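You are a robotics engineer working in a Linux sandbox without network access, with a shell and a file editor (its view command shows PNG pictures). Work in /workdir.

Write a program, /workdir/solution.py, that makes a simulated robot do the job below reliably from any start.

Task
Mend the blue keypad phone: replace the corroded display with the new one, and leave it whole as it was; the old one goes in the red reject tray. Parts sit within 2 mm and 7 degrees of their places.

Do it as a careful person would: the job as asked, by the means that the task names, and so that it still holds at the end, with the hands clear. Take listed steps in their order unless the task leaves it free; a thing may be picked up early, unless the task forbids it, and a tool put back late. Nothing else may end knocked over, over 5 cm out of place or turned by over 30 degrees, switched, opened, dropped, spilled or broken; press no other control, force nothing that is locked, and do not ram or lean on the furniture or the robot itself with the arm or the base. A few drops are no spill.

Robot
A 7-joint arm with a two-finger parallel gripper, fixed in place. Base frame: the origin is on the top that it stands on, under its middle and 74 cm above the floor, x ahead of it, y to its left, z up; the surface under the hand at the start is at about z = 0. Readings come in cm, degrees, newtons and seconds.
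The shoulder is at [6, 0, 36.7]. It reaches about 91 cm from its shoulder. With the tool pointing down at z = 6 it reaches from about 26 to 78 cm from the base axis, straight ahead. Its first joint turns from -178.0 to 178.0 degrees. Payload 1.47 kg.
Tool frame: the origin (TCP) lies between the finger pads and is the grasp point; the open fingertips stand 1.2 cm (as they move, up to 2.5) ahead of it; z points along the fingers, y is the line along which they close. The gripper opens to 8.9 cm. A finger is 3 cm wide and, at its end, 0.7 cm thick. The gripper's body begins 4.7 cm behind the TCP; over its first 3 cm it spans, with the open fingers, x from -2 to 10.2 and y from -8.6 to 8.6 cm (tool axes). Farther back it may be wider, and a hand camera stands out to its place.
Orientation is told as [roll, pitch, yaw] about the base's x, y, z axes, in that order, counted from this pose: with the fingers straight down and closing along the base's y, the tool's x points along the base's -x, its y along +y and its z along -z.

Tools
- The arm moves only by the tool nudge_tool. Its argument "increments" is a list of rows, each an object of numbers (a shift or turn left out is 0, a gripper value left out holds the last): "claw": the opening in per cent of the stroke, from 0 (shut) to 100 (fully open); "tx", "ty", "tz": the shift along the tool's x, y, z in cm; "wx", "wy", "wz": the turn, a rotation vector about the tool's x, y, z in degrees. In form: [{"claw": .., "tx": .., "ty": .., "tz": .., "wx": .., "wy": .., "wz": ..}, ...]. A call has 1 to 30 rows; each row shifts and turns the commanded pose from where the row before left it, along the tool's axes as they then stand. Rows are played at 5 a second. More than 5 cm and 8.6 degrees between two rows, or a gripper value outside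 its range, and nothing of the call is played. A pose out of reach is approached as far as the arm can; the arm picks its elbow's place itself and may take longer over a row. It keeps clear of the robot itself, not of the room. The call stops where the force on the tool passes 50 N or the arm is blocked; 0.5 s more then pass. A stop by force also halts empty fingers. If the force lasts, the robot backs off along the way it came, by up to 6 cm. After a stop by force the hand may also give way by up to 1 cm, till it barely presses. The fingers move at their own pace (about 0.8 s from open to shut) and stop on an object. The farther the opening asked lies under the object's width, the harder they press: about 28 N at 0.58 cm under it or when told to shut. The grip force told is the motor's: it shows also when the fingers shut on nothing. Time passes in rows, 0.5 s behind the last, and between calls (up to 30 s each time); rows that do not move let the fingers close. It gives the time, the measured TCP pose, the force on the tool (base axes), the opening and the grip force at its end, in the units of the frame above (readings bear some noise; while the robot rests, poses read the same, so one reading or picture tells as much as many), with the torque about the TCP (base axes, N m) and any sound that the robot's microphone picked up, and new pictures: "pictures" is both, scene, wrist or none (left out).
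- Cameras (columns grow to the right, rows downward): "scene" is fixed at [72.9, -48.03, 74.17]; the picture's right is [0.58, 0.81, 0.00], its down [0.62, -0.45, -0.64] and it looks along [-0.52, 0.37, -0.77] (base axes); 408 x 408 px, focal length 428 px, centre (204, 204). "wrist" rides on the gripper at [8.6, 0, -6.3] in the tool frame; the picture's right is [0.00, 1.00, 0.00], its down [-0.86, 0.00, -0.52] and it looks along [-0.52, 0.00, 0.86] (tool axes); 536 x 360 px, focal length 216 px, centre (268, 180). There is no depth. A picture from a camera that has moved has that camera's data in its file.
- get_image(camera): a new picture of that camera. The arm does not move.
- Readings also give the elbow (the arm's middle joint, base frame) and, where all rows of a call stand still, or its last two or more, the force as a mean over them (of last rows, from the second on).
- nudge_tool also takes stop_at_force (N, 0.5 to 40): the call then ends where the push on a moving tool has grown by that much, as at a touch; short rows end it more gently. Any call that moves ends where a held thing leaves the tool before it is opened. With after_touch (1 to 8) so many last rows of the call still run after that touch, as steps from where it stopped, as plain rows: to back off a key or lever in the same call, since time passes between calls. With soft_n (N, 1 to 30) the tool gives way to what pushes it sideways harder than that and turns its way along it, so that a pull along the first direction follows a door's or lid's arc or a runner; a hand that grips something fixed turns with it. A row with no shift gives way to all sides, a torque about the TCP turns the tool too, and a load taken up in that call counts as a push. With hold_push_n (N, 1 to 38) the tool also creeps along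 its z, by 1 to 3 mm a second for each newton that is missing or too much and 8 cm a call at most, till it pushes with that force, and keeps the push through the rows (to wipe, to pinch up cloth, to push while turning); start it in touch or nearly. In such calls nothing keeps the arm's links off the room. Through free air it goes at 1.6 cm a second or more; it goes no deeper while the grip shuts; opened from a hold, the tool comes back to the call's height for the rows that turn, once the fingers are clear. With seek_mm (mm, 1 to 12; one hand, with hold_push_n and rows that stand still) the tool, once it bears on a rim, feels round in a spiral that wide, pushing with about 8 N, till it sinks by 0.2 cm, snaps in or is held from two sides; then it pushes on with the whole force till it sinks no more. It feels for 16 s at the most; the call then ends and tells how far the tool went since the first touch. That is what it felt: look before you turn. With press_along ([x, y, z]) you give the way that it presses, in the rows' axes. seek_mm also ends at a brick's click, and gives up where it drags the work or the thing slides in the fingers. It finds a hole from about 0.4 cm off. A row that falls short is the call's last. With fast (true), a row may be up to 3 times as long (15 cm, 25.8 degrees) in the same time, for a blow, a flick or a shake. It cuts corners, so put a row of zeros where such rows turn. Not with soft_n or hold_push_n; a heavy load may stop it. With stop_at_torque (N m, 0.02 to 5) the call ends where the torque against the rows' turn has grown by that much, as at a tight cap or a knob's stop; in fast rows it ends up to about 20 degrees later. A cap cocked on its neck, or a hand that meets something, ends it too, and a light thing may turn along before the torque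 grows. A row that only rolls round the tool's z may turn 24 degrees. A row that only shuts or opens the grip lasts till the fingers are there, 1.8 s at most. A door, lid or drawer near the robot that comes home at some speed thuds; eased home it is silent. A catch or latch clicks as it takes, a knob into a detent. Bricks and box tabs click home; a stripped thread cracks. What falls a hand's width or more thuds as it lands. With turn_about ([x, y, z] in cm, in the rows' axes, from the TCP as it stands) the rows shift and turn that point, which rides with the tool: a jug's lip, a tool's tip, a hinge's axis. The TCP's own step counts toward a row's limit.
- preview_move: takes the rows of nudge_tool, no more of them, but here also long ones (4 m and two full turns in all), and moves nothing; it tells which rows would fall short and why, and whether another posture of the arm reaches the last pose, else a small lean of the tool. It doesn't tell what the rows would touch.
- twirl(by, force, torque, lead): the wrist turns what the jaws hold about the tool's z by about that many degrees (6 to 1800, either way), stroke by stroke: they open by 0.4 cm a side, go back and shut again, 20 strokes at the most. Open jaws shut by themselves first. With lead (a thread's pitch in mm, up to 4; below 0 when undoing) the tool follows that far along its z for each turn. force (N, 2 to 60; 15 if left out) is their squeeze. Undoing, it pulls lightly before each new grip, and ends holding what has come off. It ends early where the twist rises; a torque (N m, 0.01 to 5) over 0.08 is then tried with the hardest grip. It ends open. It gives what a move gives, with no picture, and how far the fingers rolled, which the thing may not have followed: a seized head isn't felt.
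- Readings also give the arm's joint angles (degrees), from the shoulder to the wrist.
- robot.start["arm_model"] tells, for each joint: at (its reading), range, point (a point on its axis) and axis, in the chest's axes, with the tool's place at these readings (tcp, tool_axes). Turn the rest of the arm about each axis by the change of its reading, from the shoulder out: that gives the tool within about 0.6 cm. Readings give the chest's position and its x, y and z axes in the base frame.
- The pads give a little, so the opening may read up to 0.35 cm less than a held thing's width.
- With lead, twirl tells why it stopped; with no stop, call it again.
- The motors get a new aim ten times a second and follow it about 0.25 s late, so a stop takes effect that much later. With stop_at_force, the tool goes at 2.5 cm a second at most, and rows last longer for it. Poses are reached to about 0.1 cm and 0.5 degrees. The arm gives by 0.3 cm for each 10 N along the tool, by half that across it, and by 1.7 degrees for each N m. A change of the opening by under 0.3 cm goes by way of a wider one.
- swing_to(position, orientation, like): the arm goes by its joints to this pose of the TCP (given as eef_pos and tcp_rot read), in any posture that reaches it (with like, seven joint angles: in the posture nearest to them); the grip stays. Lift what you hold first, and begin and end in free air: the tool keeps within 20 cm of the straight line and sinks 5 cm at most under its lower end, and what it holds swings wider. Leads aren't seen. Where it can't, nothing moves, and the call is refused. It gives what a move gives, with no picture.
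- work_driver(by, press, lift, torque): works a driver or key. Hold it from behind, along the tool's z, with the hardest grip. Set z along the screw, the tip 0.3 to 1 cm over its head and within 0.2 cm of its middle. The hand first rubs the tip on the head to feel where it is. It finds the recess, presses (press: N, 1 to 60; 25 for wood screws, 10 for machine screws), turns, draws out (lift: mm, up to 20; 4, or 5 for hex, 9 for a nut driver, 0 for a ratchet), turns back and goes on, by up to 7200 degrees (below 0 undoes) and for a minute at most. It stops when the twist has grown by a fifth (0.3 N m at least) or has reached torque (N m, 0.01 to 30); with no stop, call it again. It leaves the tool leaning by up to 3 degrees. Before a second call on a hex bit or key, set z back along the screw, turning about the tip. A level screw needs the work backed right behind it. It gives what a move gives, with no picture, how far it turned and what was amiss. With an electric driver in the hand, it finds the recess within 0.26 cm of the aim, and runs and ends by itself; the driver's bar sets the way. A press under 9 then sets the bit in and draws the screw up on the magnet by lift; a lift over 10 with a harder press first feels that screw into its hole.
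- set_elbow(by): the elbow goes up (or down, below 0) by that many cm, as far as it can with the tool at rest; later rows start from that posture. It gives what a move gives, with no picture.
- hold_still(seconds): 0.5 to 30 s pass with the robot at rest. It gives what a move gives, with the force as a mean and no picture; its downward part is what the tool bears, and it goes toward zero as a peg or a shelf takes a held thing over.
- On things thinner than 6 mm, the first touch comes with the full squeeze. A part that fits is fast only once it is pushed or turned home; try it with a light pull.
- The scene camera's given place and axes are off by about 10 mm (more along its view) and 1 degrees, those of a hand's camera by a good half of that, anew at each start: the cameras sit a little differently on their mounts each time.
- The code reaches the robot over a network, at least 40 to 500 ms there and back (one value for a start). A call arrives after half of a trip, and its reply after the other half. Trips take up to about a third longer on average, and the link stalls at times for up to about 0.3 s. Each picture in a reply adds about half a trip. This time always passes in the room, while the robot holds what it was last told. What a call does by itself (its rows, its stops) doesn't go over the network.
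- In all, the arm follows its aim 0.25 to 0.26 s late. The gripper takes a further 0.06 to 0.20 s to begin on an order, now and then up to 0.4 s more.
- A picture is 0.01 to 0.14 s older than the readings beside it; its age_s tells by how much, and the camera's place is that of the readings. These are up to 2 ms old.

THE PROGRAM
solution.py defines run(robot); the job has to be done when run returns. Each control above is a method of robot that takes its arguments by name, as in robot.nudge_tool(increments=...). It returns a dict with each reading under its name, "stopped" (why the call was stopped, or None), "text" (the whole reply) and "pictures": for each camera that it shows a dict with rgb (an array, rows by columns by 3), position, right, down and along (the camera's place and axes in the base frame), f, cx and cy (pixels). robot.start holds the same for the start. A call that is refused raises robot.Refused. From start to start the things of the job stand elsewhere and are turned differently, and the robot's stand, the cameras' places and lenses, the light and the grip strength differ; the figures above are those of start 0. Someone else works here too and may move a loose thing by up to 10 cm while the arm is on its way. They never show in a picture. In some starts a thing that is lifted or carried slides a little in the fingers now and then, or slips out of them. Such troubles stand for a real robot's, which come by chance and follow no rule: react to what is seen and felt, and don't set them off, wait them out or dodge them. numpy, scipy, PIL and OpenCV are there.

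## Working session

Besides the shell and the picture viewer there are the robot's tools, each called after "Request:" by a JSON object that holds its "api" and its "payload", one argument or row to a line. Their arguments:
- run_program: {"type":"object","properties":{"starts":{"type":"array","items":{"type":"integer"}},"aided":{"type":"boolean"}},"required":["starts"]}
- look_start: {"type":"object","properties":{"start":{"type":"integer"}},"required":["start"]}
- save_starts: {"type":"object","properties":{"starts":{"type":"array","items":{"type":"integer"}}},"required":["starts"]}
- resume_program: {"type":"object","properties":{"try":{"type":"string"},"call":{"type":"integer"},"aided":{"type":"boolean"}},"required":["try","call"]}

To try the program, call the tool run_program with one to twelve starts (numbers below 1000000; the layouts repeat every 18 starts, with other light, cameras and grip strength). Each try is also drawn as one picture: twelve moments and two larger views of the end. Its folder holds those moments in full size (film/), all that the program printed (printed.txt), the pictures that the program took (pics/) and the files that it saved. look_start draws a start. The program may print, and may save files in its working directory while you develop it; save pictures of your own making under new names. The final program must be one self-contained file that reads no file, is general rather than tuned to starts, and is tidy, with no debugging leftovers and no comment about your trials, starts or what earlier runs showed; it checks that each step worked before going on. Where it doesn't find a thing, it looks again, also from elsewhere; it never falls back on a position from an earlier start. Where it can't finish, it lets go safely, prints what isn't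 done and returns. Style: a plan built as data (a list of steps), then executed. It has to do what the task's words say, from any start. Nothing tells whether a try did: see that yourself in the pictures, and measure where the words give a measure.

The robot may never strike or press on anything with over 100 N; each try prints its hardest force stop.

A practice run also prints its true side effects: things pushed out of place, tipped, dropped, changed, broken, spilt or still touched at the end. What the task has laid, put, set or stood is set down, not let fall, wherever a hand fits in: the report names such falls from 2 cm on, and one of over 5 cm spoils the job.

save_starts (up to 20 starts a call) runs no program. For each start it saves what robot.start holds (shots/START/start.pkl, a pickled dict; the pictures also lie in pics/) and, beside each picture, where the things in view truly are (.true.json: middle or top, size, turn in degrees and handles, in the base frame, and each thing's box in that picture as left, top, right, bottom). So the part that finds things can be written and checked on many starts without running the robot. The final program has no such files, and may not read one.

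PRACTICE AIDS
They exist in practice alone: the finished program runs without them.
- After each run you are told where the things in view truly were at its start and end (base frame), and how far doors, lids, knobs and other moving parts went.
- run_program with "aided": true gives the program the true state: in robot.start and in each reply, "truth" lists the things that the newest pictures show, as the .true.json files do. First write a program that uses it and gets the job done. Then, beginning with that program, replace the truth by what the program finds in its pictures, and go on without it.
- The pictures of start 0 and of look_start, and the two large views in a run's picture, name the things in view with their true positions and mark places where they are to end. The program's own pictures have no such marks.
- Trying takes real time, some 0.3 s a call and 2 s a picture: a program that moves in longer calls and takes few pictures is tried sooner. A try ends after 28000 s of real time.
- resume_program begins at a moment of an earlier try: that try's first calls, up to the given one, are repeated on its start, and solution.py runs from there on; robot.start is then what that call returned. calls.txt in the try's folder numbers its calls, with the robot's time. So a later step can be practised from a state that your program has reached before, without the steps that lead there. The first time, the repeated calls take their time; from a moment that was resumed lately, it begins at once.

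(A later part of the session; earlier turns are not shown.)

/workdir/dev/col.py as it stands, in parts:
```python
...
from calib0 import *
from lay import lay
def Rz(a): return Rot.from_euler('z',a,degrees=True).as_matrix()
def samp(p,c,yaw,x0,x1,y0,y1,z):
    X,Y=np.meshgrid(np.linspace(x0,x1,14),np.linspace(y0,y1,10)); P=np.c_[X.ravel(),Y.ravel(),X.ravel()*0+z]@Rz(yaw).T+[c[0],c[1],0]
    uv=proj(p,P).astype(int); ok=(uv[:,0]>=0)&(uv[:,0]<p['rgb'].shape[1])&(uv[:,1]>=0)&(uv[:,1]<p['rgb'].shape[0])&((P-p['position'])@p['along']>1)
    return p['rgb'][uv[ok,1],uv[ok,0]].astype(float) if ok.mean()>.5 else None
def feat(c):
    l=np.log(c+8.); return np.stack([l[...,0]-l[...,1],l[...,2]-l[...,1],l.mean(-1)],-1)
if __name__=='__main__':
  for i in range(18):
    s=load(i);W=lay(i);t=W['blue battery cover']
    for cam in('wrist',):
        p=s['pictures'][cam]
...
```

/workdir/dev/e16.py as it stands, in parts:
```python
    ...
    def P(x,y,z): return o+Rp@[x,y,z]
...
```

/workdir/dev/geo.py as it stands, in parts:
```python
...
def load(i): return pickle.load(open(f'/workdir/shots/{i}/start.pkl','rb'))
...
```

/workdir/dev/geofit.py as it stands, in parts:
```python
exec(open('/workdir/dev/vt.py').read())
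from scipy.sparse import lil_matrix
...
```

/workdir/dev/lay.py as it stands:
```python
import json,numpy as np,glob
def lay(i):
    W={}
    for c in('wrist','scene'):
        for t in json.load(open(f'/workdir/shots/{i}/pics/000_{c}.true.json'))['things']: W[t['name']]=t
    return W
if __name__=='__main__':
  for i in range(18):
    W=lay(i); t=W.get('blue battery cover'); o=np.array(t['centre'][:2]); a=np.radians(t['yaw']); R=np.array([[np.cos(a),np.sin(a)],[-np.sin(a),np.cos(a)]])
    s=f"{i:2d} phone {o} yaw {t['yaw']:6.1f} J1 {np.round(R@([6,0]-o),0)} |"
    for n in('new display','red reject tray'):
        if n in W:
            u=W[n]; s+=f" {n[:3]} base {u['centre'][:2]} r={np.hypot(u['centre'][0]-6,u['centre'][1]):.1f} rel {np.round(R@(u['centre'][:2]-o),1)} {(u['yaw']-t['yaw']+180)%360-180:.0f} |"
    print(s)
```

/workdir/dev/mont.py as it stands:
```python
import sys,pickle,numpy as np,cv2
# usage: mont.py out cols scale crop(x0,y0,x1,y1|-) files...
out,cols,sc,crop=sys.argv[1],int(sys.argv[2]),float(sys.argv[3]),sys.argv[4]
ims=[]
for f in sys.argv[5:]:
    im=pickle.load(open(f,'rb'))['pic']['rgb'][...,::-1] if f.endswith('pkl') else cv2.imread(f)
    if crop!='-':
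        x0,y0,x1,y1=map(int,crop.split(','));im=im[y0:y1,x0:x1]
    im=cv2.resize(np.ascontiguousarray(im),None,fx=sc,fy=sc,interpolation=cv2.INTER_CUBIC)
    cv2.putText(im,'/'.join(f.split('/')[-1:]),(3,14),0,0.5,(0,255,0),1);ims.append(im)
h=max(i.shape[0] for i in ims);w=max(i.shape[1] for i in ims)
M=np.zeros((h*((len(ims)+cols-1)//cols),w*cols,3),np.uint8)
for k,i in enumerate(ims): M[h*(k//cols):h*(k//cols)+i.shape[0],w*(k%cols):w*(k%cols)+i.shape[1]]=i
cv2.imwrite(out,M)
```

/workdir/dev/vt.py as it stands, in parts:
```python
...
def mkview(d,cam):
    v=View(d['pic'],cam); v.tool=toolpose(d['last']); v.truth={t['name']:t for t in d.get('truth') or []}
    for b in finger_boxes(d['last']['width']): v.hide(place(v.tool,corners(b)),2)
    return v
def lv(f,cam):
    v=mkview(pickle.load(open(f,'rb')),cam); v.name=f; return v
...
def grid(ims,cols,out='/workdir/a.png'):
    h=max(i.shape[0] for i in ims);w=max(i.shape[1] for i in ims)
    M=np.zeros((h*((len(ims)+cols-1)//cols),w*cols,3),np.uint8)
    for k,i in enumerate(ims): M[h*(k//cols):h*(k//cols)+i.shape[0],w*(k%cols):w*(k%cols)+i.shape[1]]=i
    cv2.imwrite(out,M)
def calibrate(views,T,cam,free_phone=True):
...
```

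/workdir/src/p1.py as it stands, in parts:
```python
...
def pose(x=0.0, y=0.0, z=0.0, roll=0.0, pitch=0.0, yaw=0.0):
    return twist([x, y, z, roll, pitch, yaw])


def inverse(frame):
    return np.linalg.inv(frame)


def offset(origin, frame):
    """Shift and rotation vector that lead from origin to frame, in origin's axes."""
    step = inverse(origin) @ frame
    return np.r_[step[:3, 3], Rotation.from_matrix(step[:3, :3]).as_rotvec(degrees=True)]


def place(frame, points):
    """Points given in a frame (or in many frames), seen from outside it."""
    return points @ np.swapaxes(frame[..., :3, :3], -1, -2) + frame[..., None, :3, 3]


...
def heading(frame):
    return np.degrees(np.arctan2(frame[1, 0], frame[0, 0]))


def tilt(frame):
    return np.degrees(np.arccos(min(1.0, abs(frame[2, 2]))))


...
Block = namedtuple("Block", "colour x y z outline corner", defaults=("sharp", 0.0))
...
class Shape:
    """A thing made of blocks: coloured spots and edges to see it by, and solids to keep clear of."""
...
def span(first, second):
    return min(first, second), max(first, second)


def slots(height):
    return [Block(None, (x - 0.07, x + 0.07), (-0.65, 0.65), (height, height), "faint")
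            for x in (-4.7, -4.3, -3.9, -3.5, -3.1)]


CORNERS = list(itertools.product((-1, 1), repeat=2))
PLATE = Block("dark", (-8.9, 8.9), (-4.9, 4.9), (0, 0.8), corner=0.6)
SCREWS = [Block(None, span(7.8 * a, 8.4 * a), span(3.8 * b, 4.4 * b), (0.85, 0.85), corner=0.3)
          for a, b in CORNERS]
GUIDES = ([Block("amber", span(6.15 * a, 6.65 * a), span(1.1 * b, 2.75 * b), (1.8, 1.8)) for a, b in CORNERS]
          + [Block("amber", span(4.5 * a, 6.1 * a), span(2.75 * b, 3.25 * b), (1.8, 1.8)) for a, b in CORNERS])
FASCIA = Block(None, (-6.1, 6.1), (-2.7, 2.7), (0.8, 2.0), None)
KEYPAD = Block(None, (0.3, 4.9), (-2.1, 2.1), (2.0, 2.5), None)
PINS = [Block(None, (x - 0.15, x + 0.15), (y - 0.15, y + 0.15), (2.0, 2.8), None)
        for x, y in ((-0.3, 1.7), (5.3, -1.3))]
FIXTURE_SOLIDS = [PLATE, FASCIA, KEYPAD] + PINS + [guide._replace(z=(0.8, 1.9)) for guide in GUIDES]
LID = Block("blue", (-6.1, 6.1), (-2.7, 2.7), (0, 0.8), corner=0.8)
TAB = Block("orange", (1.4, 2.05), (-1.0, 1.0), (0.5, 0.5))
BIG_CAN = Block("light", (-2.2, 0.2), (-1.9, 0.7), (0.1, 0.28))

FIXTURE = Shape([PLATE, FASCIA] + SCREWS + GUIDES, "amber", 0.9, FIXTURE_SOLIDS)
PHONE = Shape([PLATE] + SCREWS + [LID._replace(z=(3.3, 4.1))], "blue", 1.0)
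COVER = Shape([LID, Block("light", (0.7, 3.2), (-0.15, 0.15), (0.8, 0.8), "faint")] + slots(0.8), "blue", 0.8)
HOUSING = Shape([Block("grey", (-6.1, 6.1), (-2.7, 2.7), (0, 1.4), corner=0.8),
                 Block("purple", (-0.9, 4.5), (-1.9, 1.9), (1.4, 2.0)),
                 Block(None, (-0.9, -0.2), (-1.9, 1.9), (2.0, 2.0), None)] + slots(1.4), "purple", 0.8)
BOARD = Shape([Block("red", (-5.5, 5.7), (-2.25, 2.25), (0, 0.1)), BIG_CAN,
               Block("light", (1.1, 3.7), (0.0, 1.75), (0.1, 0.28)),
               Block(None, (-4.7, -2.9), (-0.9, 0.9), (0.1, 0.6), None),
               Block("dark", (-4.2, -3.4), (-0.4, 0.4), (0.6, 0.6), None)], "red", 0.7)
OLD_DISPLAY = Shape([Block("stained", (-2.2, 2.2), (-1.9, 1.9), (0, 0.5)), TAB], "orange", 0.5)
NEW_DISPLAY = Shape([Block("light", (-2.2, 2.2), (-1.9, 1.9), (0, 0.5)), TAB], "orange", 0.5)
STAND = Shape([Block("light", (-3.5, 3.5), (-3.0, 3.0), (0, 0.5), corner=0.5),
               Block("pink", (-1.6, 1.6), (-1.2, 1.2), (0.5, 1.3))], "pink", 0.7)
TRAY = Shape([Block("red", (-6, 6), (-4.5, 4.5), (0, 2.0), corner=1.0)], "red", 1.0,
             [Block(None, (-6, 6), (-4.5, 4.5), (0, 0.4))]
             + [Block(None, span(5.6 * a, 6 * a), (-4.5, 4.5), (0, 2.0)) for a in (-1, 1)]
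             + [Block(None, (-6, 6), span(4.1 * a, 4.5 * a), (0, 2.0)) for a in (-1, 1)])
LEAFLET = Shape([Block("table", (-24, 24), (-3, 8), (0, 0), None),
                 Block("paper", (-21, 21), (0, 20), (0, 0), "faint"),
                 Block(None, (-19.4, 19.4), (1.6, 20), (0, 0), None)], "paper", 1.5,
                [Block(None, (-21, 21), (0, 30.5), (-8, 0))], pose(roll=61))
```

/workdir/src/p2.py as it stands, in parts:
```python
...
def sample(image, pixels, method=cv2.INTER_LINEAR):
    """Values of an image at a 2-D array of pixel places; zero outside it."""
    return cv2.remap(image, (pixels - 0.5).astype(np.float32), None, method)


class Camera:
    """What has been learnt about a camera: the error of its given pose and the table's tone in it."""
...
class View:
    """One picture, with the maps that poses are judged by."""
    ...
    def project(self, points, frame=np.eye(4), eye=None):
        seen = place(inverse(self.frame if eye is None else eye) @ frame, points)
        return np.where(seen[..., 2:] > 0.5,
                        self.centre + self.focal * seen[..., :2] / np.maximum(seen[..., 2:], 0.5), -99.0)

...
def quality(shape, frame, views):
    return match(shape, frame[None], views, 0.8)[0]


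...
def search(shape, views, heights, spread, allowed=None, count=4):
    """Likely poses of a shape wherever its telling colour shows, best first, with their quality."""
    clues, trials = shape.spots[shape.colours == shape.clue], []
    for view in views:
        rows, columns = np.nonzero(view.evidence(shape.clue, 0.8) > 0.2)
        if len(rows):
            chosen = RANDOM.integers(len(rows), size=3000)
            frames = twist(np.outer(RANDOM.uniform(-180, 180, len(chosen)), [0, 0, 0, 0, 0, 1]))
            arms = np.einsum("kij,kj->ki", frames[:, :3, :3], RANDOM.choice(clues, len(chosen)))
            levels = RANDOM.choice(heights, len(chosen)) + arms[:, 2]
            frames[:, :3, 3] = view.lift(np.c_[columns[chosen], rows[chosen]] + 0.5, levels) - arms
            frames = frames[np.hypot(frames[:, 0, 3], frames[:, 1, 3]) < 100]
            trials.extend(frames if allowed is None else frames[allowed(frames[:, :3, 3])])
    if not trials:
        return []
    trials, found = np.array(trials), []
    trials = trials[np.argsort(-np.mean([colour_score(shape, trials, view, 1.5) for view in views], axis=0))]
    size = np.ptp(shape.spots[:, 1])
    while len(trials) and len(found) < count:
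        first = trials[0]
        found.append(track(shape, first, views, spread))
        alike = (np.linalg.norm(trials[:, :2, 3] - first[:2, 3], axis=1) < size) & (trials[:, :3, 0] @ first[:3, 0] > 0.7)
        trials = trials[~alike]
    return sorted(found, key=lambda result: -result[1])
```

```bash
cd /workdir; python - <<'E'
s=open('src/p1.py').read()
a=s.index('CORNERS = list'); 
s=s[:a]+'''CORNERS = list(itertools.product((-1, 1), repeat=2))
PLATE = Block("dark", (-9, 9), (-5, 5), (0, 0.7), corner=0.6)
SCREWS = [Block(None, span(7.82 * a, 8.4 * a), span(3.82 * b, 4.4 * b), (0.83, 0.83), corner=0.29)
          for a, b in CORNERS]
GUIDES = [Block("amber", span(x0 * a, x1 * a), span(y0 * b, y1 * b), (1.76, 1.76))
          for x0, x1, y0, y1 in ((6.21, 6.66, 1.12, 2.75), (4.53, 6.16, 2.78, 3.25)) for a, b in CORNERS]
FASCIA = Block(None, (-6.1, 6.1), (-2.7, 2.7), (0.8, 2.0), None)
KEYPAD = Block(None, (0.3, 4.9), (-2.1, 2.1), (2.0, 2.5), None)
PINS = [Block(None, (x - 0.15, x + 0.15), (y - 0.15, y + 0.15), (2.0, 2.8), None)
        for x, y in ((-0.3, 1.7), (5.3, -1.3))]
LID = Block("blue", (-6.1, 6.1), (-2.7, 2.7), (0.07, 0.7), corner=0.8)
TAB = Block("orange", (1.39, 2.14), (-1.03, 1.03), (0.47, 0.47))

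PHONE = Shape([PLATE] + SCREWS + [LID._replace(z=(3.37, 4.0))], "blue", 1.0,
              [PLATE, FASCIA, KEYPAD] + PINS + [guide._replace(z=(0.8, 1.8)) for guide in GUIDES])
COVER = Shape([LID, Block("light", (0.7, 3.2), (-0.15, 0.15), (0.8, 0.8), "faint")] + slots(0.8), "blue", 0.8)
HOUSING = Shape([Block("grey", (-6.1, 6.1), (-2.7, 2.7), (-0.1, 1.34), corner=0.8),
                 Block(None, (-0.9, -0.06), (-1.9, 1.9), (1.4, 1.9), None),
                 Block("purple", (-0.06, 4.5), (-1.9, 1.9), (1.4, 1.87))] + slots(1.4), "purple", 0.8)
BOARD = Shape([Block("red", (-5.5, 5.7), (-2.25, 2.25), (0, 0.04)),
               Block("light", (-2.2, 0.2), (-1.9, 0.7), (0.32, 0.32)),
               Block("light", (1.1, 3.7), (0.06, 1.75), (0.26, 0.26)),
               Block(None, (-4.7, -2.9), (-0.9, 0.9), (0.1, 0.6), None),
               Block("dark", (-4.2, -3.4), (-0.4, 0.4), (0.6, 0.6), None)], "red", 0.7)
OLD_DISPLAY = Shape([Block("stained", (-2.2, 2.2), (-1.9, 1.9), (-0.03, 0.41)), TAB], "orange", 0.5)
NEW_DISPLAY = Shape([Block("light", (-2.2, 2.2), (-1.9, 1.9), (-0.03, 0.41)), TAB], "orange", 0.5)
STAND = Shape([Block("light", (-3.5, 3.5), (-3.0, 3.0), (0, 0.5), corner=0.5),
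               Block("pink", (-1.6, 1.6), (-1.2, 1.2), (0.5, 1.3))], "pink", 0.7)
TRAY = Shape([Block("red", (-6, 6), (-4.5, 4.5), (0, 2.0), corner=1.0)], "red", 1.0,
             [Block(None, (-6, 6), (-4.5, 4.5), (0, 0.4))]
             + [Block(None, span(5.6 * a, 6 * a), (-4.5, 4.5), (0, 2.0)) for a in (-1, 1)]
             + [Block(None, (-6, 6), span(4.1 * a, 4.5 * a), (0, 2.0)) for a in (-1, 1)])
LEAFLET = Shape([Block("table", (-24, 24), (-3, 8), (0, 0), None),
                 Block("paper", (-21, 21), (0, 20), (0, 0), "faint"),
                 Block(None, (-19.4, 19.4), (1.6, 20), (0, 0), None)], "paper", 1.5,
                [Block(None, (-21, 21), (0, 30.5), (-8, 0))], pose(roll=61))
'''
open('src/p1.py','w').write(s)
v=open('dev/vt.py').read().replace('FIXTURE','PHONE')
v+='''
from lay import lay
def startviews(i):
    s=pickle.load(open(f'/workdir/shots/{i}/start.pkl','rb'))
    sc=View(s['pictures']['scene'],Camera()); wr=mkview(dict(pic=s['pictures']['wrist'],last=s),Camera())
    return s,sc,wr
def tpose(t,z=None):
    return pose(t['centre'][0],t['centre'][1],t['foot_top_z'][0] if z is None else z,yaw=t['yaw'])
def err(T,F,sym=360):
    o=offset(T,F); h=(heading(F)-heading(T)+sym/2)%sym-sym/2
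    return np.r_[place(inverse(T),F[None,:3,3])[0],h,tilt(F)]
'''
open('dev/vt.py','w').write(v)
E
cat > dev/t1.py <<'E'
exec(open('/workdir/dev/vt.py').read())
ims=[]
for i in map(int,sys.argv[1:]):
    s,sc,wr=startviews(i); W=lay(i); T=tpose(W['blue battery cover'],0)
    for nm,v in(('scene',sc),('wrist',wr)):
        t0=time.time(); r=search(PHONE,[v],[0],(1,1,.3,.5,.5,6))
        print(i,nm,'f%.0f'%v.focal,'%.1fs'%(time.time()-t0),' | '.join('%.2f %s'%(q,np.round(err(T,F,180)[[0,1,3]],1)) for F,q in r), 'true px',v.project(np.zeros((1,3)),T)[0].round())
E
python dev/t1.py $(seq 0 17)
```

```text
0 scene f428 1.1s 0.98 [-1.1 -0.7  0.3] | 0.98 [-1.1 -0.7  0.3] | 0.55 [-1.1 -0.5 15.4] | 0.47 [ -0.7  -0.5 -21.9] true px [245. 235.]
0 wrist f216 1.2s 0.98 [-0.9 -0.2  0.1] | 0.98 [-0.9 -0.2  0.1] | 0.46 [-11.4  19.2 -22.9] | 0.38 [-10.9  23.3  80.9] true px [342. 149.]
1 scene f560 1.3s 1.13 [ 1.4 -0.1  0.4] | 1.13 [ 1.4 -0.1  0.4] | 1.04 [ 1.4  0.  -1.7] | 0.89 [ 1.5 -0.1 -3.8] true px [253. 201.]
1 wrist f216 0.0s  true px [ 141. -161.]
2 scene f534 1.4s 1.05 [-0.7  0.7  1.3] | 1.05 [-0.7  0.7  1.3] | 0.56 [-1.3  0.  13.7] | 0.46 [ -1.3   1.2 -17.1] true px [191. 249.]
2 wrist f216 1.3s 1.03 [0.3 0.5 0.5] | 1.03 [0.3 0.5 0.5] | 0.50 [17.6 25.5 87.1] | 0.40 [21.6 21.2  3.8] true px [341. 160.]
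3 scene f536 1.2s 0.98 [1.1 0.6 0.6] | 0.95 [1.3 0.7 0.6] | 0.48 [ 1.6  1.  20.8] | 0.45 [  1.3   1.1 -20.2] true px [181. 245.]
3 wrist f216 1.1s 0.91 [-0.7  0.4 -0.8] | 0.91 [-0.7  0.4 -0.9] | 0.42 [ 3.3 -3.8 89.6] | 0.42 [ 3.3 -3.8 89.5] true px [332. 207.]
4 scene f560 1.1s 1.02 [-2.4  1.6  0.8] | 1.01 [-2.4  1.7  0.5] | 0.68 [-2.6  1.6 11.2] | 0.58 [ -2.3   1.3 -14.1] true px [263. 202.]
4 wrist f216 1.0s 0.89 [ 0.5 -0.1  0.2] | 0.89 [ 0.5 -0.2  0.1] | 0.62 [ 0.4 -0.  13.1] | 0.34 [ 2.2  2.9 52.7] true px [81. 35.]
5 scene f461 1.1s 1.02 [-0.3  0.9 -0.3] | 1.02 [-0.3  1.  -0.4] | 1.01 [-0.3  1.   0.3] | 0.57 [ -0.6   0.6 -16.1] true px [215. 234.]
5 wrist f216 1.2s 1.00 [-0.1 -1.3  0.1] | 1.00 [-0.1 -1.3  0.1] | 0.57 [-0.4 -0.5 15.2] | 0.44 [ 3.1 -1.2 -0.3] true px [433. 113.]
6 scene f154 1.1s 0.69 [0.7 1.8 0.7] | 0.69 [0.7 1.8 0.3] | 0.33 [  3.6   0.4 -44.5] | 0.29 [  4.5  -0.1 -31.8] true px [189. 206.]
6 wrist f216 1.1s 0.99 [0.1 0.4 0.2] | 0.99 [0.1 0.4 0.2] | 0.58 [ 14.7  18.7 -14.3] | 0.57 [ 14.7  18.5 -15. ] true px [144.  92.]
7 scene f528 1.0s 1.01 [2.3 0.3 0.3] | 1.01 [2.3 0.3 0.3] | 0.76 [2.4 0.3 8.4] | 0.45 [ 2.1  0.9 25.8] true px [204. 224.]
7 wrist f216 1.0s 1.03 [0.5 0.7 0.1] | 1.03 [0.5 0.7 0.2] | 0.94 [ 0.5  0.5 -2.8] | 0.39 [11.6 18.  -0.4] true px [352. 120.]
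8 scene f547 1.0s 0.99 [-0.3  1.3 -0.3] | 0.99 [-0.3  1.3 -0.3] | 0.39 [  0.2   2.1 -28.3] | 0.38 [  0.1   2.  -28.7] true px [193. 247.]
8 wrist f216 0.9s 1.03 [-0.1 -0.2 -0.1] | 1.03 [-0.1 -0.2 -0.1] | 0.49 [ 0.  -0.1 19.6] | 0.34 [12.9 20.8 35.1] true px [326. 130.]
9 scene f557 0.9s 0.33 [ 1.5 -0.9  0.1] | 0.33 [ 1.5 -0.9  0.4] | 0.19 [  9.   -3.1 -55.2] | 0.19 [  9.1  -3.  -53.9] true px [261. 168.]
9 wrist f216 1.0s 0.88 [-0.3  0.2  0.3] | 0.88 [-0.3  0.2  0.3] | 0.38 [-4.2 17.8 89.7] | 0.37 [-0.8 17.9 79.7] true px [101. 160.]
10 scene f560 0.9s 1.03 [-0.5 -1.1  0.6] | 1.03 [-0.5 -1.1  0.5] | 0.63 [ -0.7  -1.3 -14.1] | 0.60 [ -0.8  -1.4 -15.3] true px [211. 195.]
10 wrist f216 0.9s 1.09 [-1.   0.1  0.2] | 1.09 [-1.   0.1  0.2] | 0.42 [ 2.2 -3.4 84.2] | 0.35 [  3.6  -3.2 -80.6] true px [287.  37.]
11 scene f522 1.2s 0.90 [-0.8 -1.8  0.3] | 0.90 [-0.8 -1.8  0.3] | 0.89 [-0.7 -1.9 -0.1] | 0.35 [  0.   -1.5 -26.2] true px [228. 267.]
11 wrist f216 1.1s 1.00 [ 0.6  0.6 -0.1] | 1.00 [ 0.6  0.6 -0.1] | 0.49 [ 25.6  31.8 -29.3] | 0.42 [ 25.7  32.3 -18.2] true px [280. 158.]
12 scene f186 1.2s 0.97 [ 1.5 -0.2 -0.3] | 0.97 [ 1.5 -0.2 -0.4] | 0.72 [ 1.5 -0.3 12.1] | 0.71 [ 1.5 -0.3 12.6] true px [176. 218.]
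12 wrist f216 0.0s  true px [292. -85.]
13 scene f376 1.3s 1.10 [-0.9 -0.8  0.9] | 1.10 [-0.9 -0.8  0.8] | 1.06 [-1.  -0.8  2.4] | 0.69 [ -0.9  -0.5 -12.8] true px [214. 222.]
13 wrist f216 1.0s 0.97 [ 0.4 -1.3  0.2] | 0.97 [ 0.4 -1.3  0.2] | 0.40 [ 4.2 -5.8 89.1] | 0.40 [ 4.1 -5.7 88.3] true px [328. 203.]
14 scene f560 1.1s 0.98 [-1.9 -0.3  0.2] | 0.98 [-1.9 -0.3  0.2] | 0.51 [ -1.8  -0.7 -15.9] | 0.47 [ -1.8  -0.7 -18.8] true px [194. 230.]
14 wrist f216 1.2s 1.03 [-0.2 -0.2  0.1] | 1.03 [-0.2 -0.2  0.1] | 0.63 [-0.3  0.2 10.4] | 0.38 [ 0.  -0.8 25. ] true px [385. 120.]
15 scene f560 1.3s 0.98 [-1.4 -0.9 -1.1] | 0.98 [-1.4 -0.9 -1. ] | 0.70 [ -1.5  -1.1 -11.2] | 0.52 [ -1.7  -1.5 -17.7] true px [237. 204.]
15 wrist f216 1.3s 1.03 [-0.4  0.   0.1] | 1.03 [-0.4  0.   0. ] | 0.59 [ -0.4  -0.5 -14.1] | 0.35 [ 8.5 18.4  1.3] true px [323. 118.]
16 scene f527 1.4s 1.00 [ 1.7 -1.1  0.4] | 1.00 [ 1.7 -1.1  0.4] | 0.54 [ 1.3 -0.5 15.1] | 0.50 [  1.7  -0.4 -19. ] true px [227. 252.]
16 wrist f216 1.1s 1.07 [-0.4  0.2 -0.1] | 1.07 [-0.4  0.2 -0.1] | 0.44 [-7.3  0.2 -0. ] | 0.43 [-4.5 -0.5 11.1] true px [251.  53.]
17 scene f509 1.2s 1.07 [-0.9 -0.6  0.7] | 1.07 [-0.9 -0.6  0.7] | 0.55 [-1.6 -0.9 18.6] | 0.53 [ -1.3  -0.4 -18.2] true px [186. 224.]
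17 wrist f216 1.5s 1.07 [-1.2 -0.2  0. ] | 1.07 [-1.2 -0.2  0. ] | 0.40 [ -0.8   0.3 -26.6] | 0.34 [21.8 20.3 40.1] true px [376. 132.]
```

```bash
cd /workdir; cat > dev/t2.py <<'E'
exec(open('/workdir/dev/vt.py').read())
def lpose(t): return tpose(t,0)@pose(y=-9.65)
for i in map(int,sys.argv[1:]):
    s,sc,wr=startviews(i); W=lay(i); T=lpose(W['leaflet'])
    for nm,v in(('scene',[sc]),('wrist',[wr]),('both',[sc,wr])):
        t0=time.time(); r=search(LEAFLET,v,[0],(3,2,.1,1,.1,6),count=3)
        print(i,nm,'%.1fs'%(time.time()-t0),' | '.join('%.2f %s'%(q,np.round(err(T,F)[[0,1,3]],1)) for F,q in r), 'true %.2f'%quality(LEAFLET,T,v))
E
python dev/t2.py $(seq 0 17)
```

```text
0 scene 0.7s 0.13 [-14.4 -68.    5.6] | 0.09 [ -3.5 -76.4  43. ] | 0.09 [ 25.1 -55.8  33. ] true 0.50
0 wrist 0.7s 0.62 [-11.   -0.2   2.5] | 0.35 [14.9 -4.8 -6.8] | 0.29 [   7.5  -23.5 -167.3] true 0.79
0 both 1.0s 0.47 [ 5.2 -0.6 -3. ] | 0.22 [ 40.   -9.9 -97.9] | 0.18 [   4.2  -19.7 -166.4] true 0.64Traceback (most recent call last):
  File "/workdir/dev/t2.py", line 4, in <module>
    s,sc,wr=startviews(i); W=lay(i); T=lpose(W['leaflet'])
                                             ~^^^^^^^^^^^
KeyError: 'leaflet'
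```

```bash
cd /workdir; python dev/mont.py a.png 4 0.9 - runs/021_start{17,10,9,4}/0*_s0.pkl runs/022_start{16,29}/01_s0.pkl runs/021_start{17,10,9,4}/0*_s1.pkl shots/{9,6}/pics/000_wrist.png
```

```text
(no output)
```

View /workdir/a.png

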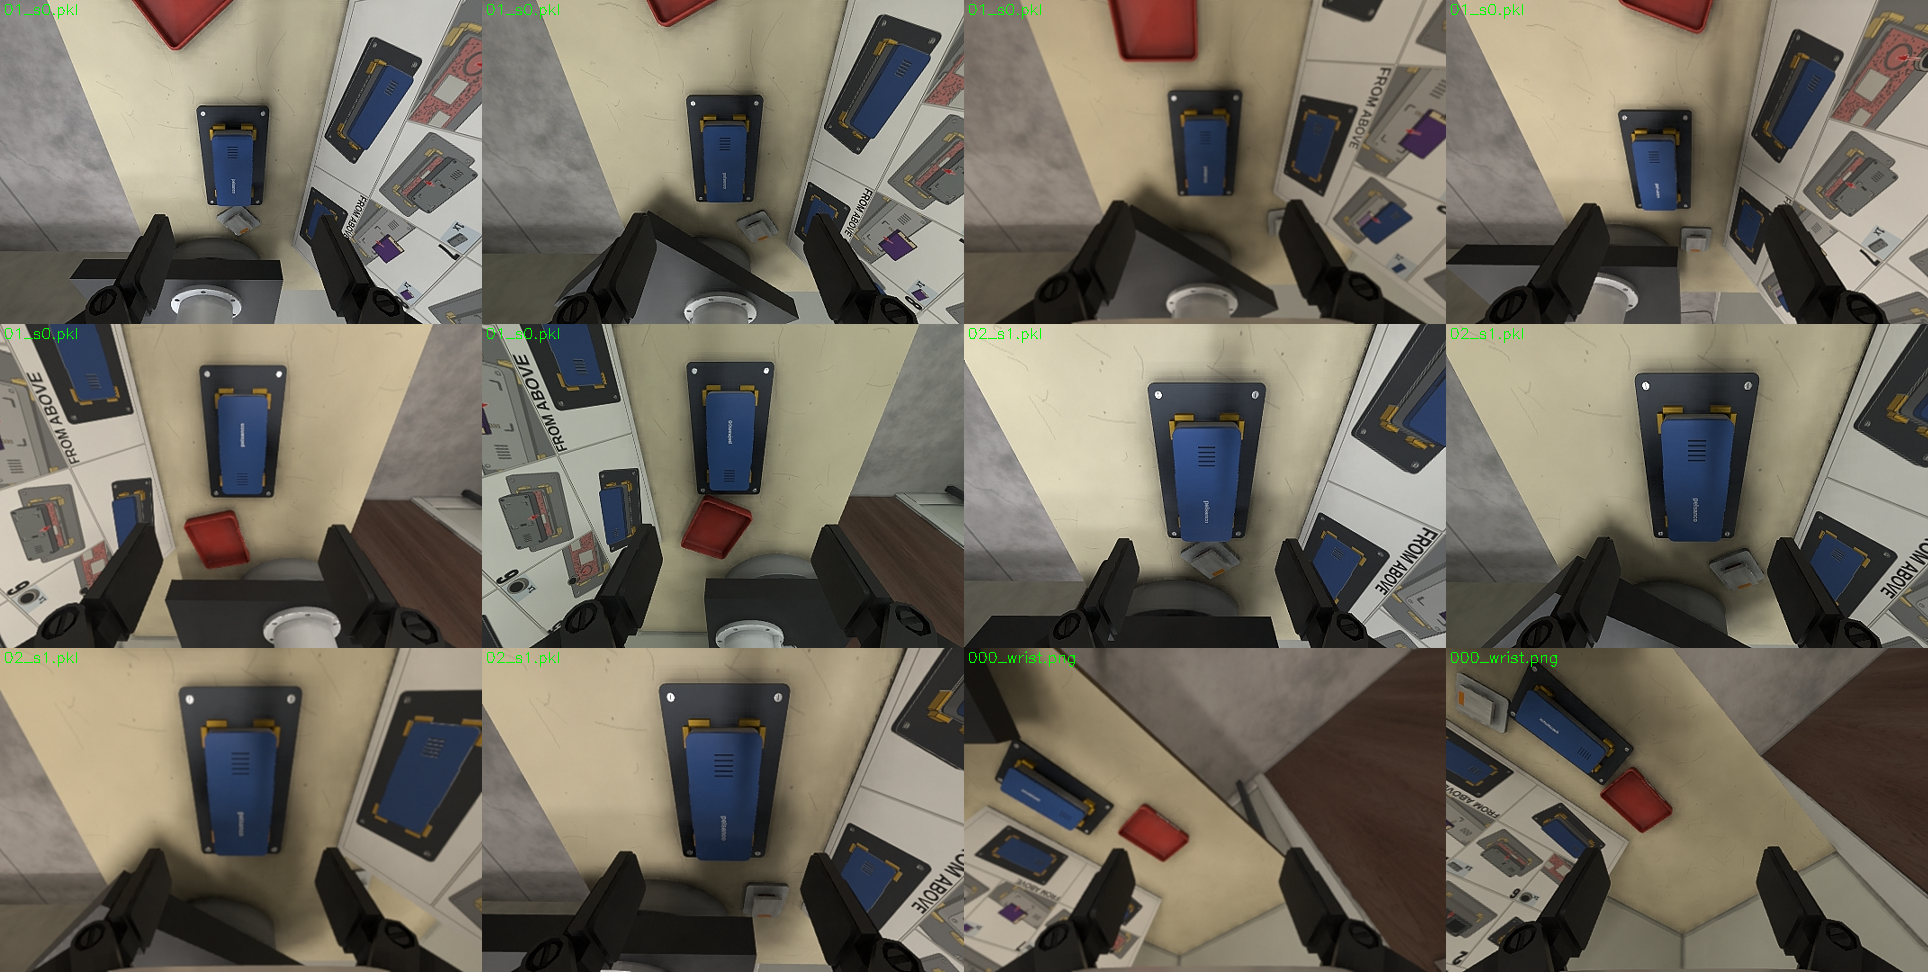

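```bash
cd /workdir; cat > dev/t3.py <<'E'
exec(open('/workdir/dev/vt.py').read())
def lpose(t): return tpose(t,0)@pose(y=-9.65)
ims=[]
for i in range(18):
    s,sc,wr=startviews(i); W=lay(i)
    if 'leaflet' not in W: print(i,'none'); continue
    T=lpose(W['leaflet']); print(i,err(tpose(W['blue battery cover'],0),T)[[0,1,3]])
    X,Y=np.meshgrid(np.arange(-24,24,.16),np.arange(33,-3,-.16)); P=np.dstack([X,Y,0*X])
    ims.append(sample(sc.rgb,sc.project(P.reshape(-1,3),T@pose(roll=61)).reshape(*X.shape,2))[...,::-1].astype(np.uint8))
grid(ims,5)
E
python dev/t3.py
```

```text
0 [ 1.   11.55  0.  ]
1 none
2 [-1.91 12.62  0.  ]
3 [-0.42 11.99  0.  ]
4 none
5 [-1.67 11.99  1.  ]
6 [-0.07 12.77  0.  ]
7 [-6.79 11.85  0.  ]
8 [-1.94 12.63 -1.  ]
9 none
10 [-0.07 12.77  0.  ]
11 [ 1.1  12.55  0.  ]
12 none
13 [-5.12 12.13 -1.  ]
14 [ 3.49 12.63  1.  ]
15 [ 0.07 12.62  0.  ]
16 [ 0.   12.75  0.  ]
17 [-0.07 12.35 -1.  ]
```

View /workdir/a.png

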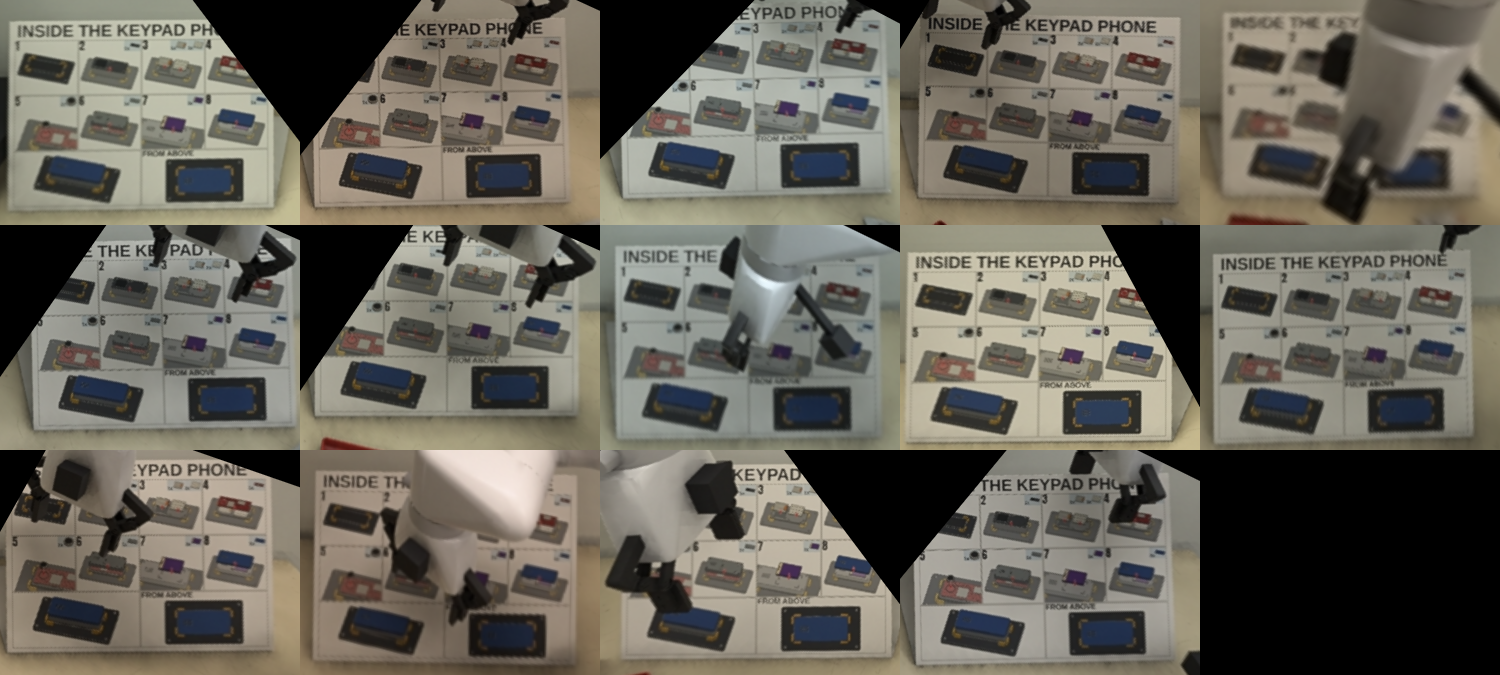

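```bash
cd /workdir; cat > dev/t4.py <<'E'
exec(open('/workdir/dev/vt.py').read())
def lpose(t): return tpose(t,0)@pose(y=-9.65)
cam=Camera(); V=[lv(f,cam) for f in sorted(glob.glob('/workdir/runs/022_start16/*_[AE].pkl'))]
for sub in ([1,3,5],[2,3,4],[0,2,4,6],[0,1,2,3,4,5,6],[3,4,5],[3,4]):
    cam.error=np.eye(4); T,r=calibrate([V[i] for i in sub],pose(35.5,10.3,yaw=1),cam); print(sub,offset(np.eye(4),cam.error),offset(pose(35,10),T)[[0,1,5]],r)
cam.error=np.eye(4); T,r=calibrate(V[:7],pose(35.5,10.3,yaw=1),cam)
L=lpose(lay(16)['leaflet']); ims=[]
for v in [lv('/workdir/runs/022_start16/01_s0.pkl',cam),V[0],V[1]]:
    X,Y=np.meshgrid(np.arange(-24,24,.04),np.arange(12,-2,-.04)); P=np.dstack([X,Y,0*X])
    im=np.ascontiguousarray(sample(v.rgb,v.project(P.reshape(-1,3),L@pose(roll=61)).reshape(*X.shape,2))[...,::-1].astype(np.uint8))
    for x in range(-24,24,2): cv2.line(im,(int((x+24)*25),335),(int((x+24)*25),350),(0,255,0)); cv2.putText(im,str(x),(int((x+24)*25),345),0,.4,(0,0,255))
    for y in range(0,12,1): cv2.line(im,(0,int((12-y)*25)),(1200,int((12-y)*25)),(0,255,0)) if y%2==0 else 0
    ims.append(im)
grid(ims,1)
E
python dev/t4.py
```

```text
[1, 3, 5] [ 0.2   0.43  0.29  0.4  -0.85  0.32] [-0.06 -0.01 -0.82] 0.2182030452980161
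[2, 3, 4] [ 0.16  0.45  0.28  0.48 -0.71 -0.18] [-0.05 -0.01 -0.33] 0.20004411934323552
[0, 2, 4, 6] [ 0.06  0.42  0.26  0.36 -0.33 -0.66] [-0.06 -0.01  0.29] 0.2208474807088358
[0, 1, 2, 3, 4, 5, 6] [ 0.11  0.43  0.27  0.39 -0.53 -0.22] [-0.06 -0.01 -0.2 ] 0.23300174109125804
[3, 4, 5] [-0.    0.44  0.29  0.35 -0.03 -0.98] [-0.08 -0.04  0.74] 0.17869090559828305
[3, 4] [ -4.55   4.28   2.62   0.1   25.81 -43.54] [-1.58 -1.79 50.52] 0.1710058247766804
```

View /workdir/a.png

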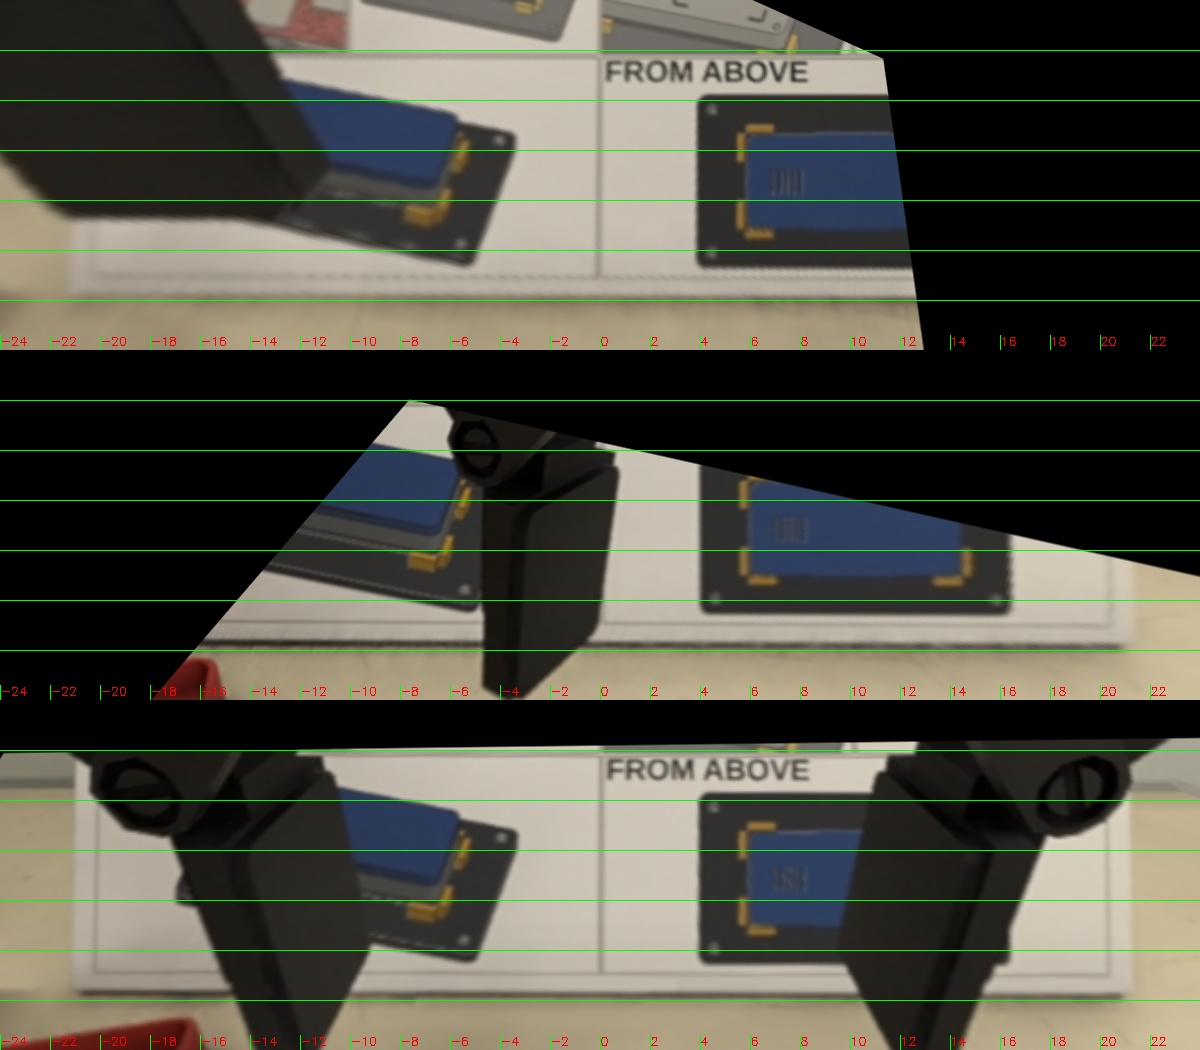

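```bash
cd /workdir; python - <<'E'
s=open('src/p1.py').read()
a=s.index('LEAFLET = ')
s=s[:a]+'''LEAFLET = Shape([Block("table", (-21, 21), (-3, 0), (0, 0), None),
                 Block("paper", (-21, 21), (0.1, 9.7), (0, 0), "faint"),
                 Block("dark", (-14.5, -5.3), (3.3, 6.7), (0, 0), None),
                 Block("blue", (-13.5, -6.7), (5.5, 7.7), (0, 0), None),
                 Block("dark", (4.0, 16.3), (1.4, 8.2), (0, 0)),
                 Block("blue", (5.9, 14.3), (2.9, 6.7), (0, 0))], "blue", 1.2,
                [Block(None, (-21, 21), (0, 30.5), (-8, 0))], pose(roll=61))
'''
open('src/p1.py','w').write(s)
s=open('src/p2.py').read().replace('size=3000','size=6000')
open('src/p2.py','w').write(s)
E
cat > dev/t2.py <<'E'
exec(open('/workdir/dev/vt.py').read())
def lpose(t): return tpose(t,0)@pose(y=-9.65)
for i in map(int,sys.argv[1:]):
    s,sc,wr=startviews(i); W=lay(i); P=tpose(W['blue battery cover'],0)
    for nm,v in(('scene',[sc]),('wrist',[wr])):
        t0=time.time(); r=search(LEAFLET,v,[0],(1.5,1,.1,.5,.1,5),count=3)
        print(i,nm,'%.1fs'%(time.time()-t0),' | '.join('%.2f %s'%(q,np.round(err(P,F)[[0,1,3]],1)) for F,q in r), 'true',err(P,lpose(W['leaflet']))[[0,1,3]] if 'leaflet' in W else '')
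for f in sorted(glob.glob('/workdir/runs/02[12]*/01_s0.pkl')):
    i=int(f.split('start')[1].split('/')[0])%18; W=lay(i); P=tpose(W['blue battery cover'],0); v=lv(f,Camera())
    r=search(LEAFLET,[v],[0],(1.5,1,.1,.5,.1,5),count=3)
    print(i,' | '.join('%.2f %s'%(q,np.round(err(P,F)[[0,1,3]],1)) for F,q in r), 'true',err(P,lpose(W['leaflet']))[[0,1,3]] if 'leaflet' in W else '')
E
python dev/t2.py $(seq 0 17)
```

```text
0 scene 1.6s 0.94 [-0.3 10.8  0.7] | 0.47 [  -1.1   20.5 -178.5] | 0.29 [ 21.1  19.1 -13.3] true [ 1.   11.55  0.  ]
0 wrist 1.5s 0.90 [ 0.1 11.3  0.5] | 0.47 [-20.4  11.5   0.1] | 0.33 [ 18.1   7.6 -10.4] true [ 1.   11.55  0.  ]
1 scene 1.5s 0.93 [ 1.6 13.5 -0.8] | 0.43 [  1.6  17.3 -16.8] | 0.22 [22.8 33.1 87.8] true 
1 wrist 0.0s  true 
2 scene 1.6s 0.84 [-3.4 12.5  1.6] | 0.43 [-23.   14.8  -5.1] | 0.33 [  25.    33.8 -143.7] true [-1.91 12.62  0.  ]
2 wrist 1.5s 0.89 [-1.7 13.   0.2] | 0.55 [19.8 13.1  1.5] | 0.32 [ 9.1 12.8  3.6] true [-1.91 12.62  0.  ]
3 scene 1.4s 0.41 [-18.6  17.8 -12.8] | 0.27 [ -25.5   20.  -171.4] | 0.18 [ -18.6   21.2 -175. ] true [-0.42 11.99  0.  ]
3 wrist 1.7s 0.24 [  5.8 -16.2  78. ] | 0.23 [  6.4 -11.6  75.9] | 0.16 [ -1.6  10.5 -83.5] true [-0.42 11.99  0.  ]
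4 scene 1.6s 0.89 [-3.8 13.2  0.4] | 0.34 [  -2.6   20.2 -175.8] | 0.30 [15.4 33.5 95. ] true 
4 wrist 1.5s 0.25 [-10.4   5.1 -46.6] | 0.20 [10.6 -5.2  7.1] | 0.09 [  7.  -12.5  97.5] true 
5 scene 1.7s 0.94 [-2.  12.7 -0. ] | 0.40 [-22.2  12.6   0.5] | 0.39 [  29.    32.9 -164.3] true [-1.67 11.99  1.  ]
5 wrist 1.4s 0.37 [ 11.    5.3 179.6] | 0.21 [  9.8   3.6 -46.5] | 0.17 [ 9.2 26.4 86.9] true [-1.67 11.99  1.  ]
6 scene 1.7s 0.71 [ 0.4 14.7 -1.4] | 0.56 [  14.1   27.7 -108. ] | 0.54 [  -1.    27.  -141.7] true [-0.07 12.77  0.  ]
6 wrist 1.5s 0.97 [-0.1 13.  -0. ] | 0.44 [17.5 10.  -9.6] | 0.35 [ 14.2   4.9 -35.6] true [-0.07 12.77  0.  ]
7 scene 1.8s 0.93 [-4.4 12.3 -0. ] | 0.45 [-25.   12.3  -0.7] | 0.28 [  -3.4   20.3 -177.2] true [-6.79 11.85  0.  ]
7 wrist 2.0s 0.79 [-6.3 12.4 -0. ] | 0.33 [12.6 12.3  3.3] | 0.27 [  0.4  -8.  104.4] true [-6.79 11.85  0.  ]
8 scene 1.9s 0.90 [-1.4 15.4 -2.9] | 0.53 [-22.   14.8   1.4] | 0.48 [-21.5  20.5 -16.6] true [-1.94 12.63 -1.  ]
8 wrist 1.8s 0.84 [-2.1 12.5 -1. ] | 0.46 [ 18.3  17.5 179.2] | 0.35 [17.1 11.9 -0.8] true [-1.94 12.63 -1.  ]
9 scene 1.8s 0.96 [-11.3  10.9   1.4] | 0.35 [  6.7   8.5 -16.4] | 0.34 [  3.2 -11.8  64.4] true 
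9 wrist 1.8s 0.90 [-13.   11.3   1.8] | 0.57 [ 5.5 12.7  5.7] | 0.45 [-10.8  11.5 178.7] true 
10 scene 1.9s 0.28 [ -4.6 -11.   36.4] | 0.27 [-10.9  -9.9  37.7] | 0.17 [ -2.7 -11.1  97. ] true [-0.07 12.77  0.  ]
10 wrist 2.1s 0.97 [-1.1 12.8 -0. ] | 0.47 [15.6 13.3  2.1] | 0.41 [  19.3   20.4 -178.4] true [-0.07 12.77  0.  ]
11 scene 1.8s 1.03 [ 0.3 10.2 -0.1] | 0.44 [17.5 10.1  7.2] | 0.33 [ 18.   19.2 -25.9] true [ 1.1  12.55  0.  ]
11 wrist 1.8s 0.92 [ 1.6 12.6  0.3] | 0.55 [  1.5  19.2 -29.3] | 0.34 [19.1 14.1 16.4] true [ 1.1  12.55  0.  ]
12 scene 1.8s 0.90 [ 3.  12.4 -0.2] | 0.65 [   3.    18.  -179.3] | 0.32 [ 11.9  25.  -84.4] true 
12 wrist 0.1s  true 
13 scene 2.1s 0.95 [-6.6 10.7  0.9] | 0.51 [ -6.7  14.7 -15.6] | 0.42 [-24.6  20.4 -40.1] true [-5.12 12.13 -1.  ]
13 wrist 2.2s 0.33 [  1.2 -12.1  45.9] | 0.21 [  4.4 -10.9 107. ] | 0.10 [ -1.1  10.4 -85.5] true [-5.12 12.13 -1.  ]
14 scene 2.0s 0.85 [ 2.3 13.7 -0.3] | 0.39 [-18.3  14.   -3.1] | 0.35 [  35.6   36.8 -162.6] true [ 3.49 12.63  1.  ]
14 wrist 1.8s 0.42 [ 3.9 12.9  4.6] | 0.33 [ 11.6   4.6 177.7] | 0.26 [ 9.7 14.1 11.1] true [ 3.49 12.63  1.  ]
15 scene 1.8s 0.35 [ 15.   34.7 129.6] | 0.28 [ 12.   34.7 -74.5] | 0.22 [  25.2   31.7 -156.7] true [ 0.07 12.62  0.  ]
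15 wrist 1.7s 0.73 [-0.2 12.7 -0.1] | 0.42 [ -1.5  18.1 177.4] | 0.36 [ 20.4  17.2 177.8] true [ 0.07 12.62  0.  ]
16 scene 1.7s 0.93 [ 1.4 12.   2.2] | 0.46 [18.7 12.1 -0. ] | 0.32 [ 17.8  18.4 -35.5] true [ 0.   12.75  0.  ]
16 wrist 1.7s 0.91 [-0.4 13.  -0.3] | 0.39 [  23.4   33.5 -140. ] | 0.37 [29.9 24.  12.4] true [ 0.   12.75  0.  ]
17 scene 1.7s 0.98 [-1.7 11.   0.8] | 0.50 [-21.3  13.7  -7. ] | 0.43 [-18.9  19.3 -35.9] true [-0.07 12.35 -1.  ]
17 wrist 1.8s 0.85 [-1.3 12.1 -0.8] | 0.35 [ 0.6 -8.8 60.2] | 0.34 [-12.1   4.5 -36.4] true [-0.07 12.35 -1.  ]
10 0.85 [ 0.8 13.3  0.2] | 0.46 [-15.5  13.5   0.1] | 0.44 [-19.6  17.7 -11.3] true [-0.07 12.77  0.  ]
17 0.81 [ 0.8 12.1 -0.2] | 0.51 [-19.2  12.7  -1.2] | 0.32 [16.7 13.3 21.2] true [-0.07 12.35 -1.  ]
4 0.78 [-1.2 12.6 -1.6] | 0.43 [-21.7  13.6  -2.8] | 0.32 [  -1.    20.7 -178.2] true 
9 0.87 [-12.7  11.4   1.8] | 0.81 [-13.   11.6   0.5] | 0.34 [ 4.3 11.7  4.2] true 
16 0.91 [ 0.2 12.5 -0.5] | 0.50 [-20.7  16.7 -11.1] | 0.38 [18.7 10.9 -4.7] true [ 0.   12.75  0.  ]
11 0.71 [ 1.1 11.4  0.1] | 0.32 [  19.8   19.  -158.4] | 0.18 [ 16.6   5.  113.4] true [ 1.1  12.55  0.  ]
```

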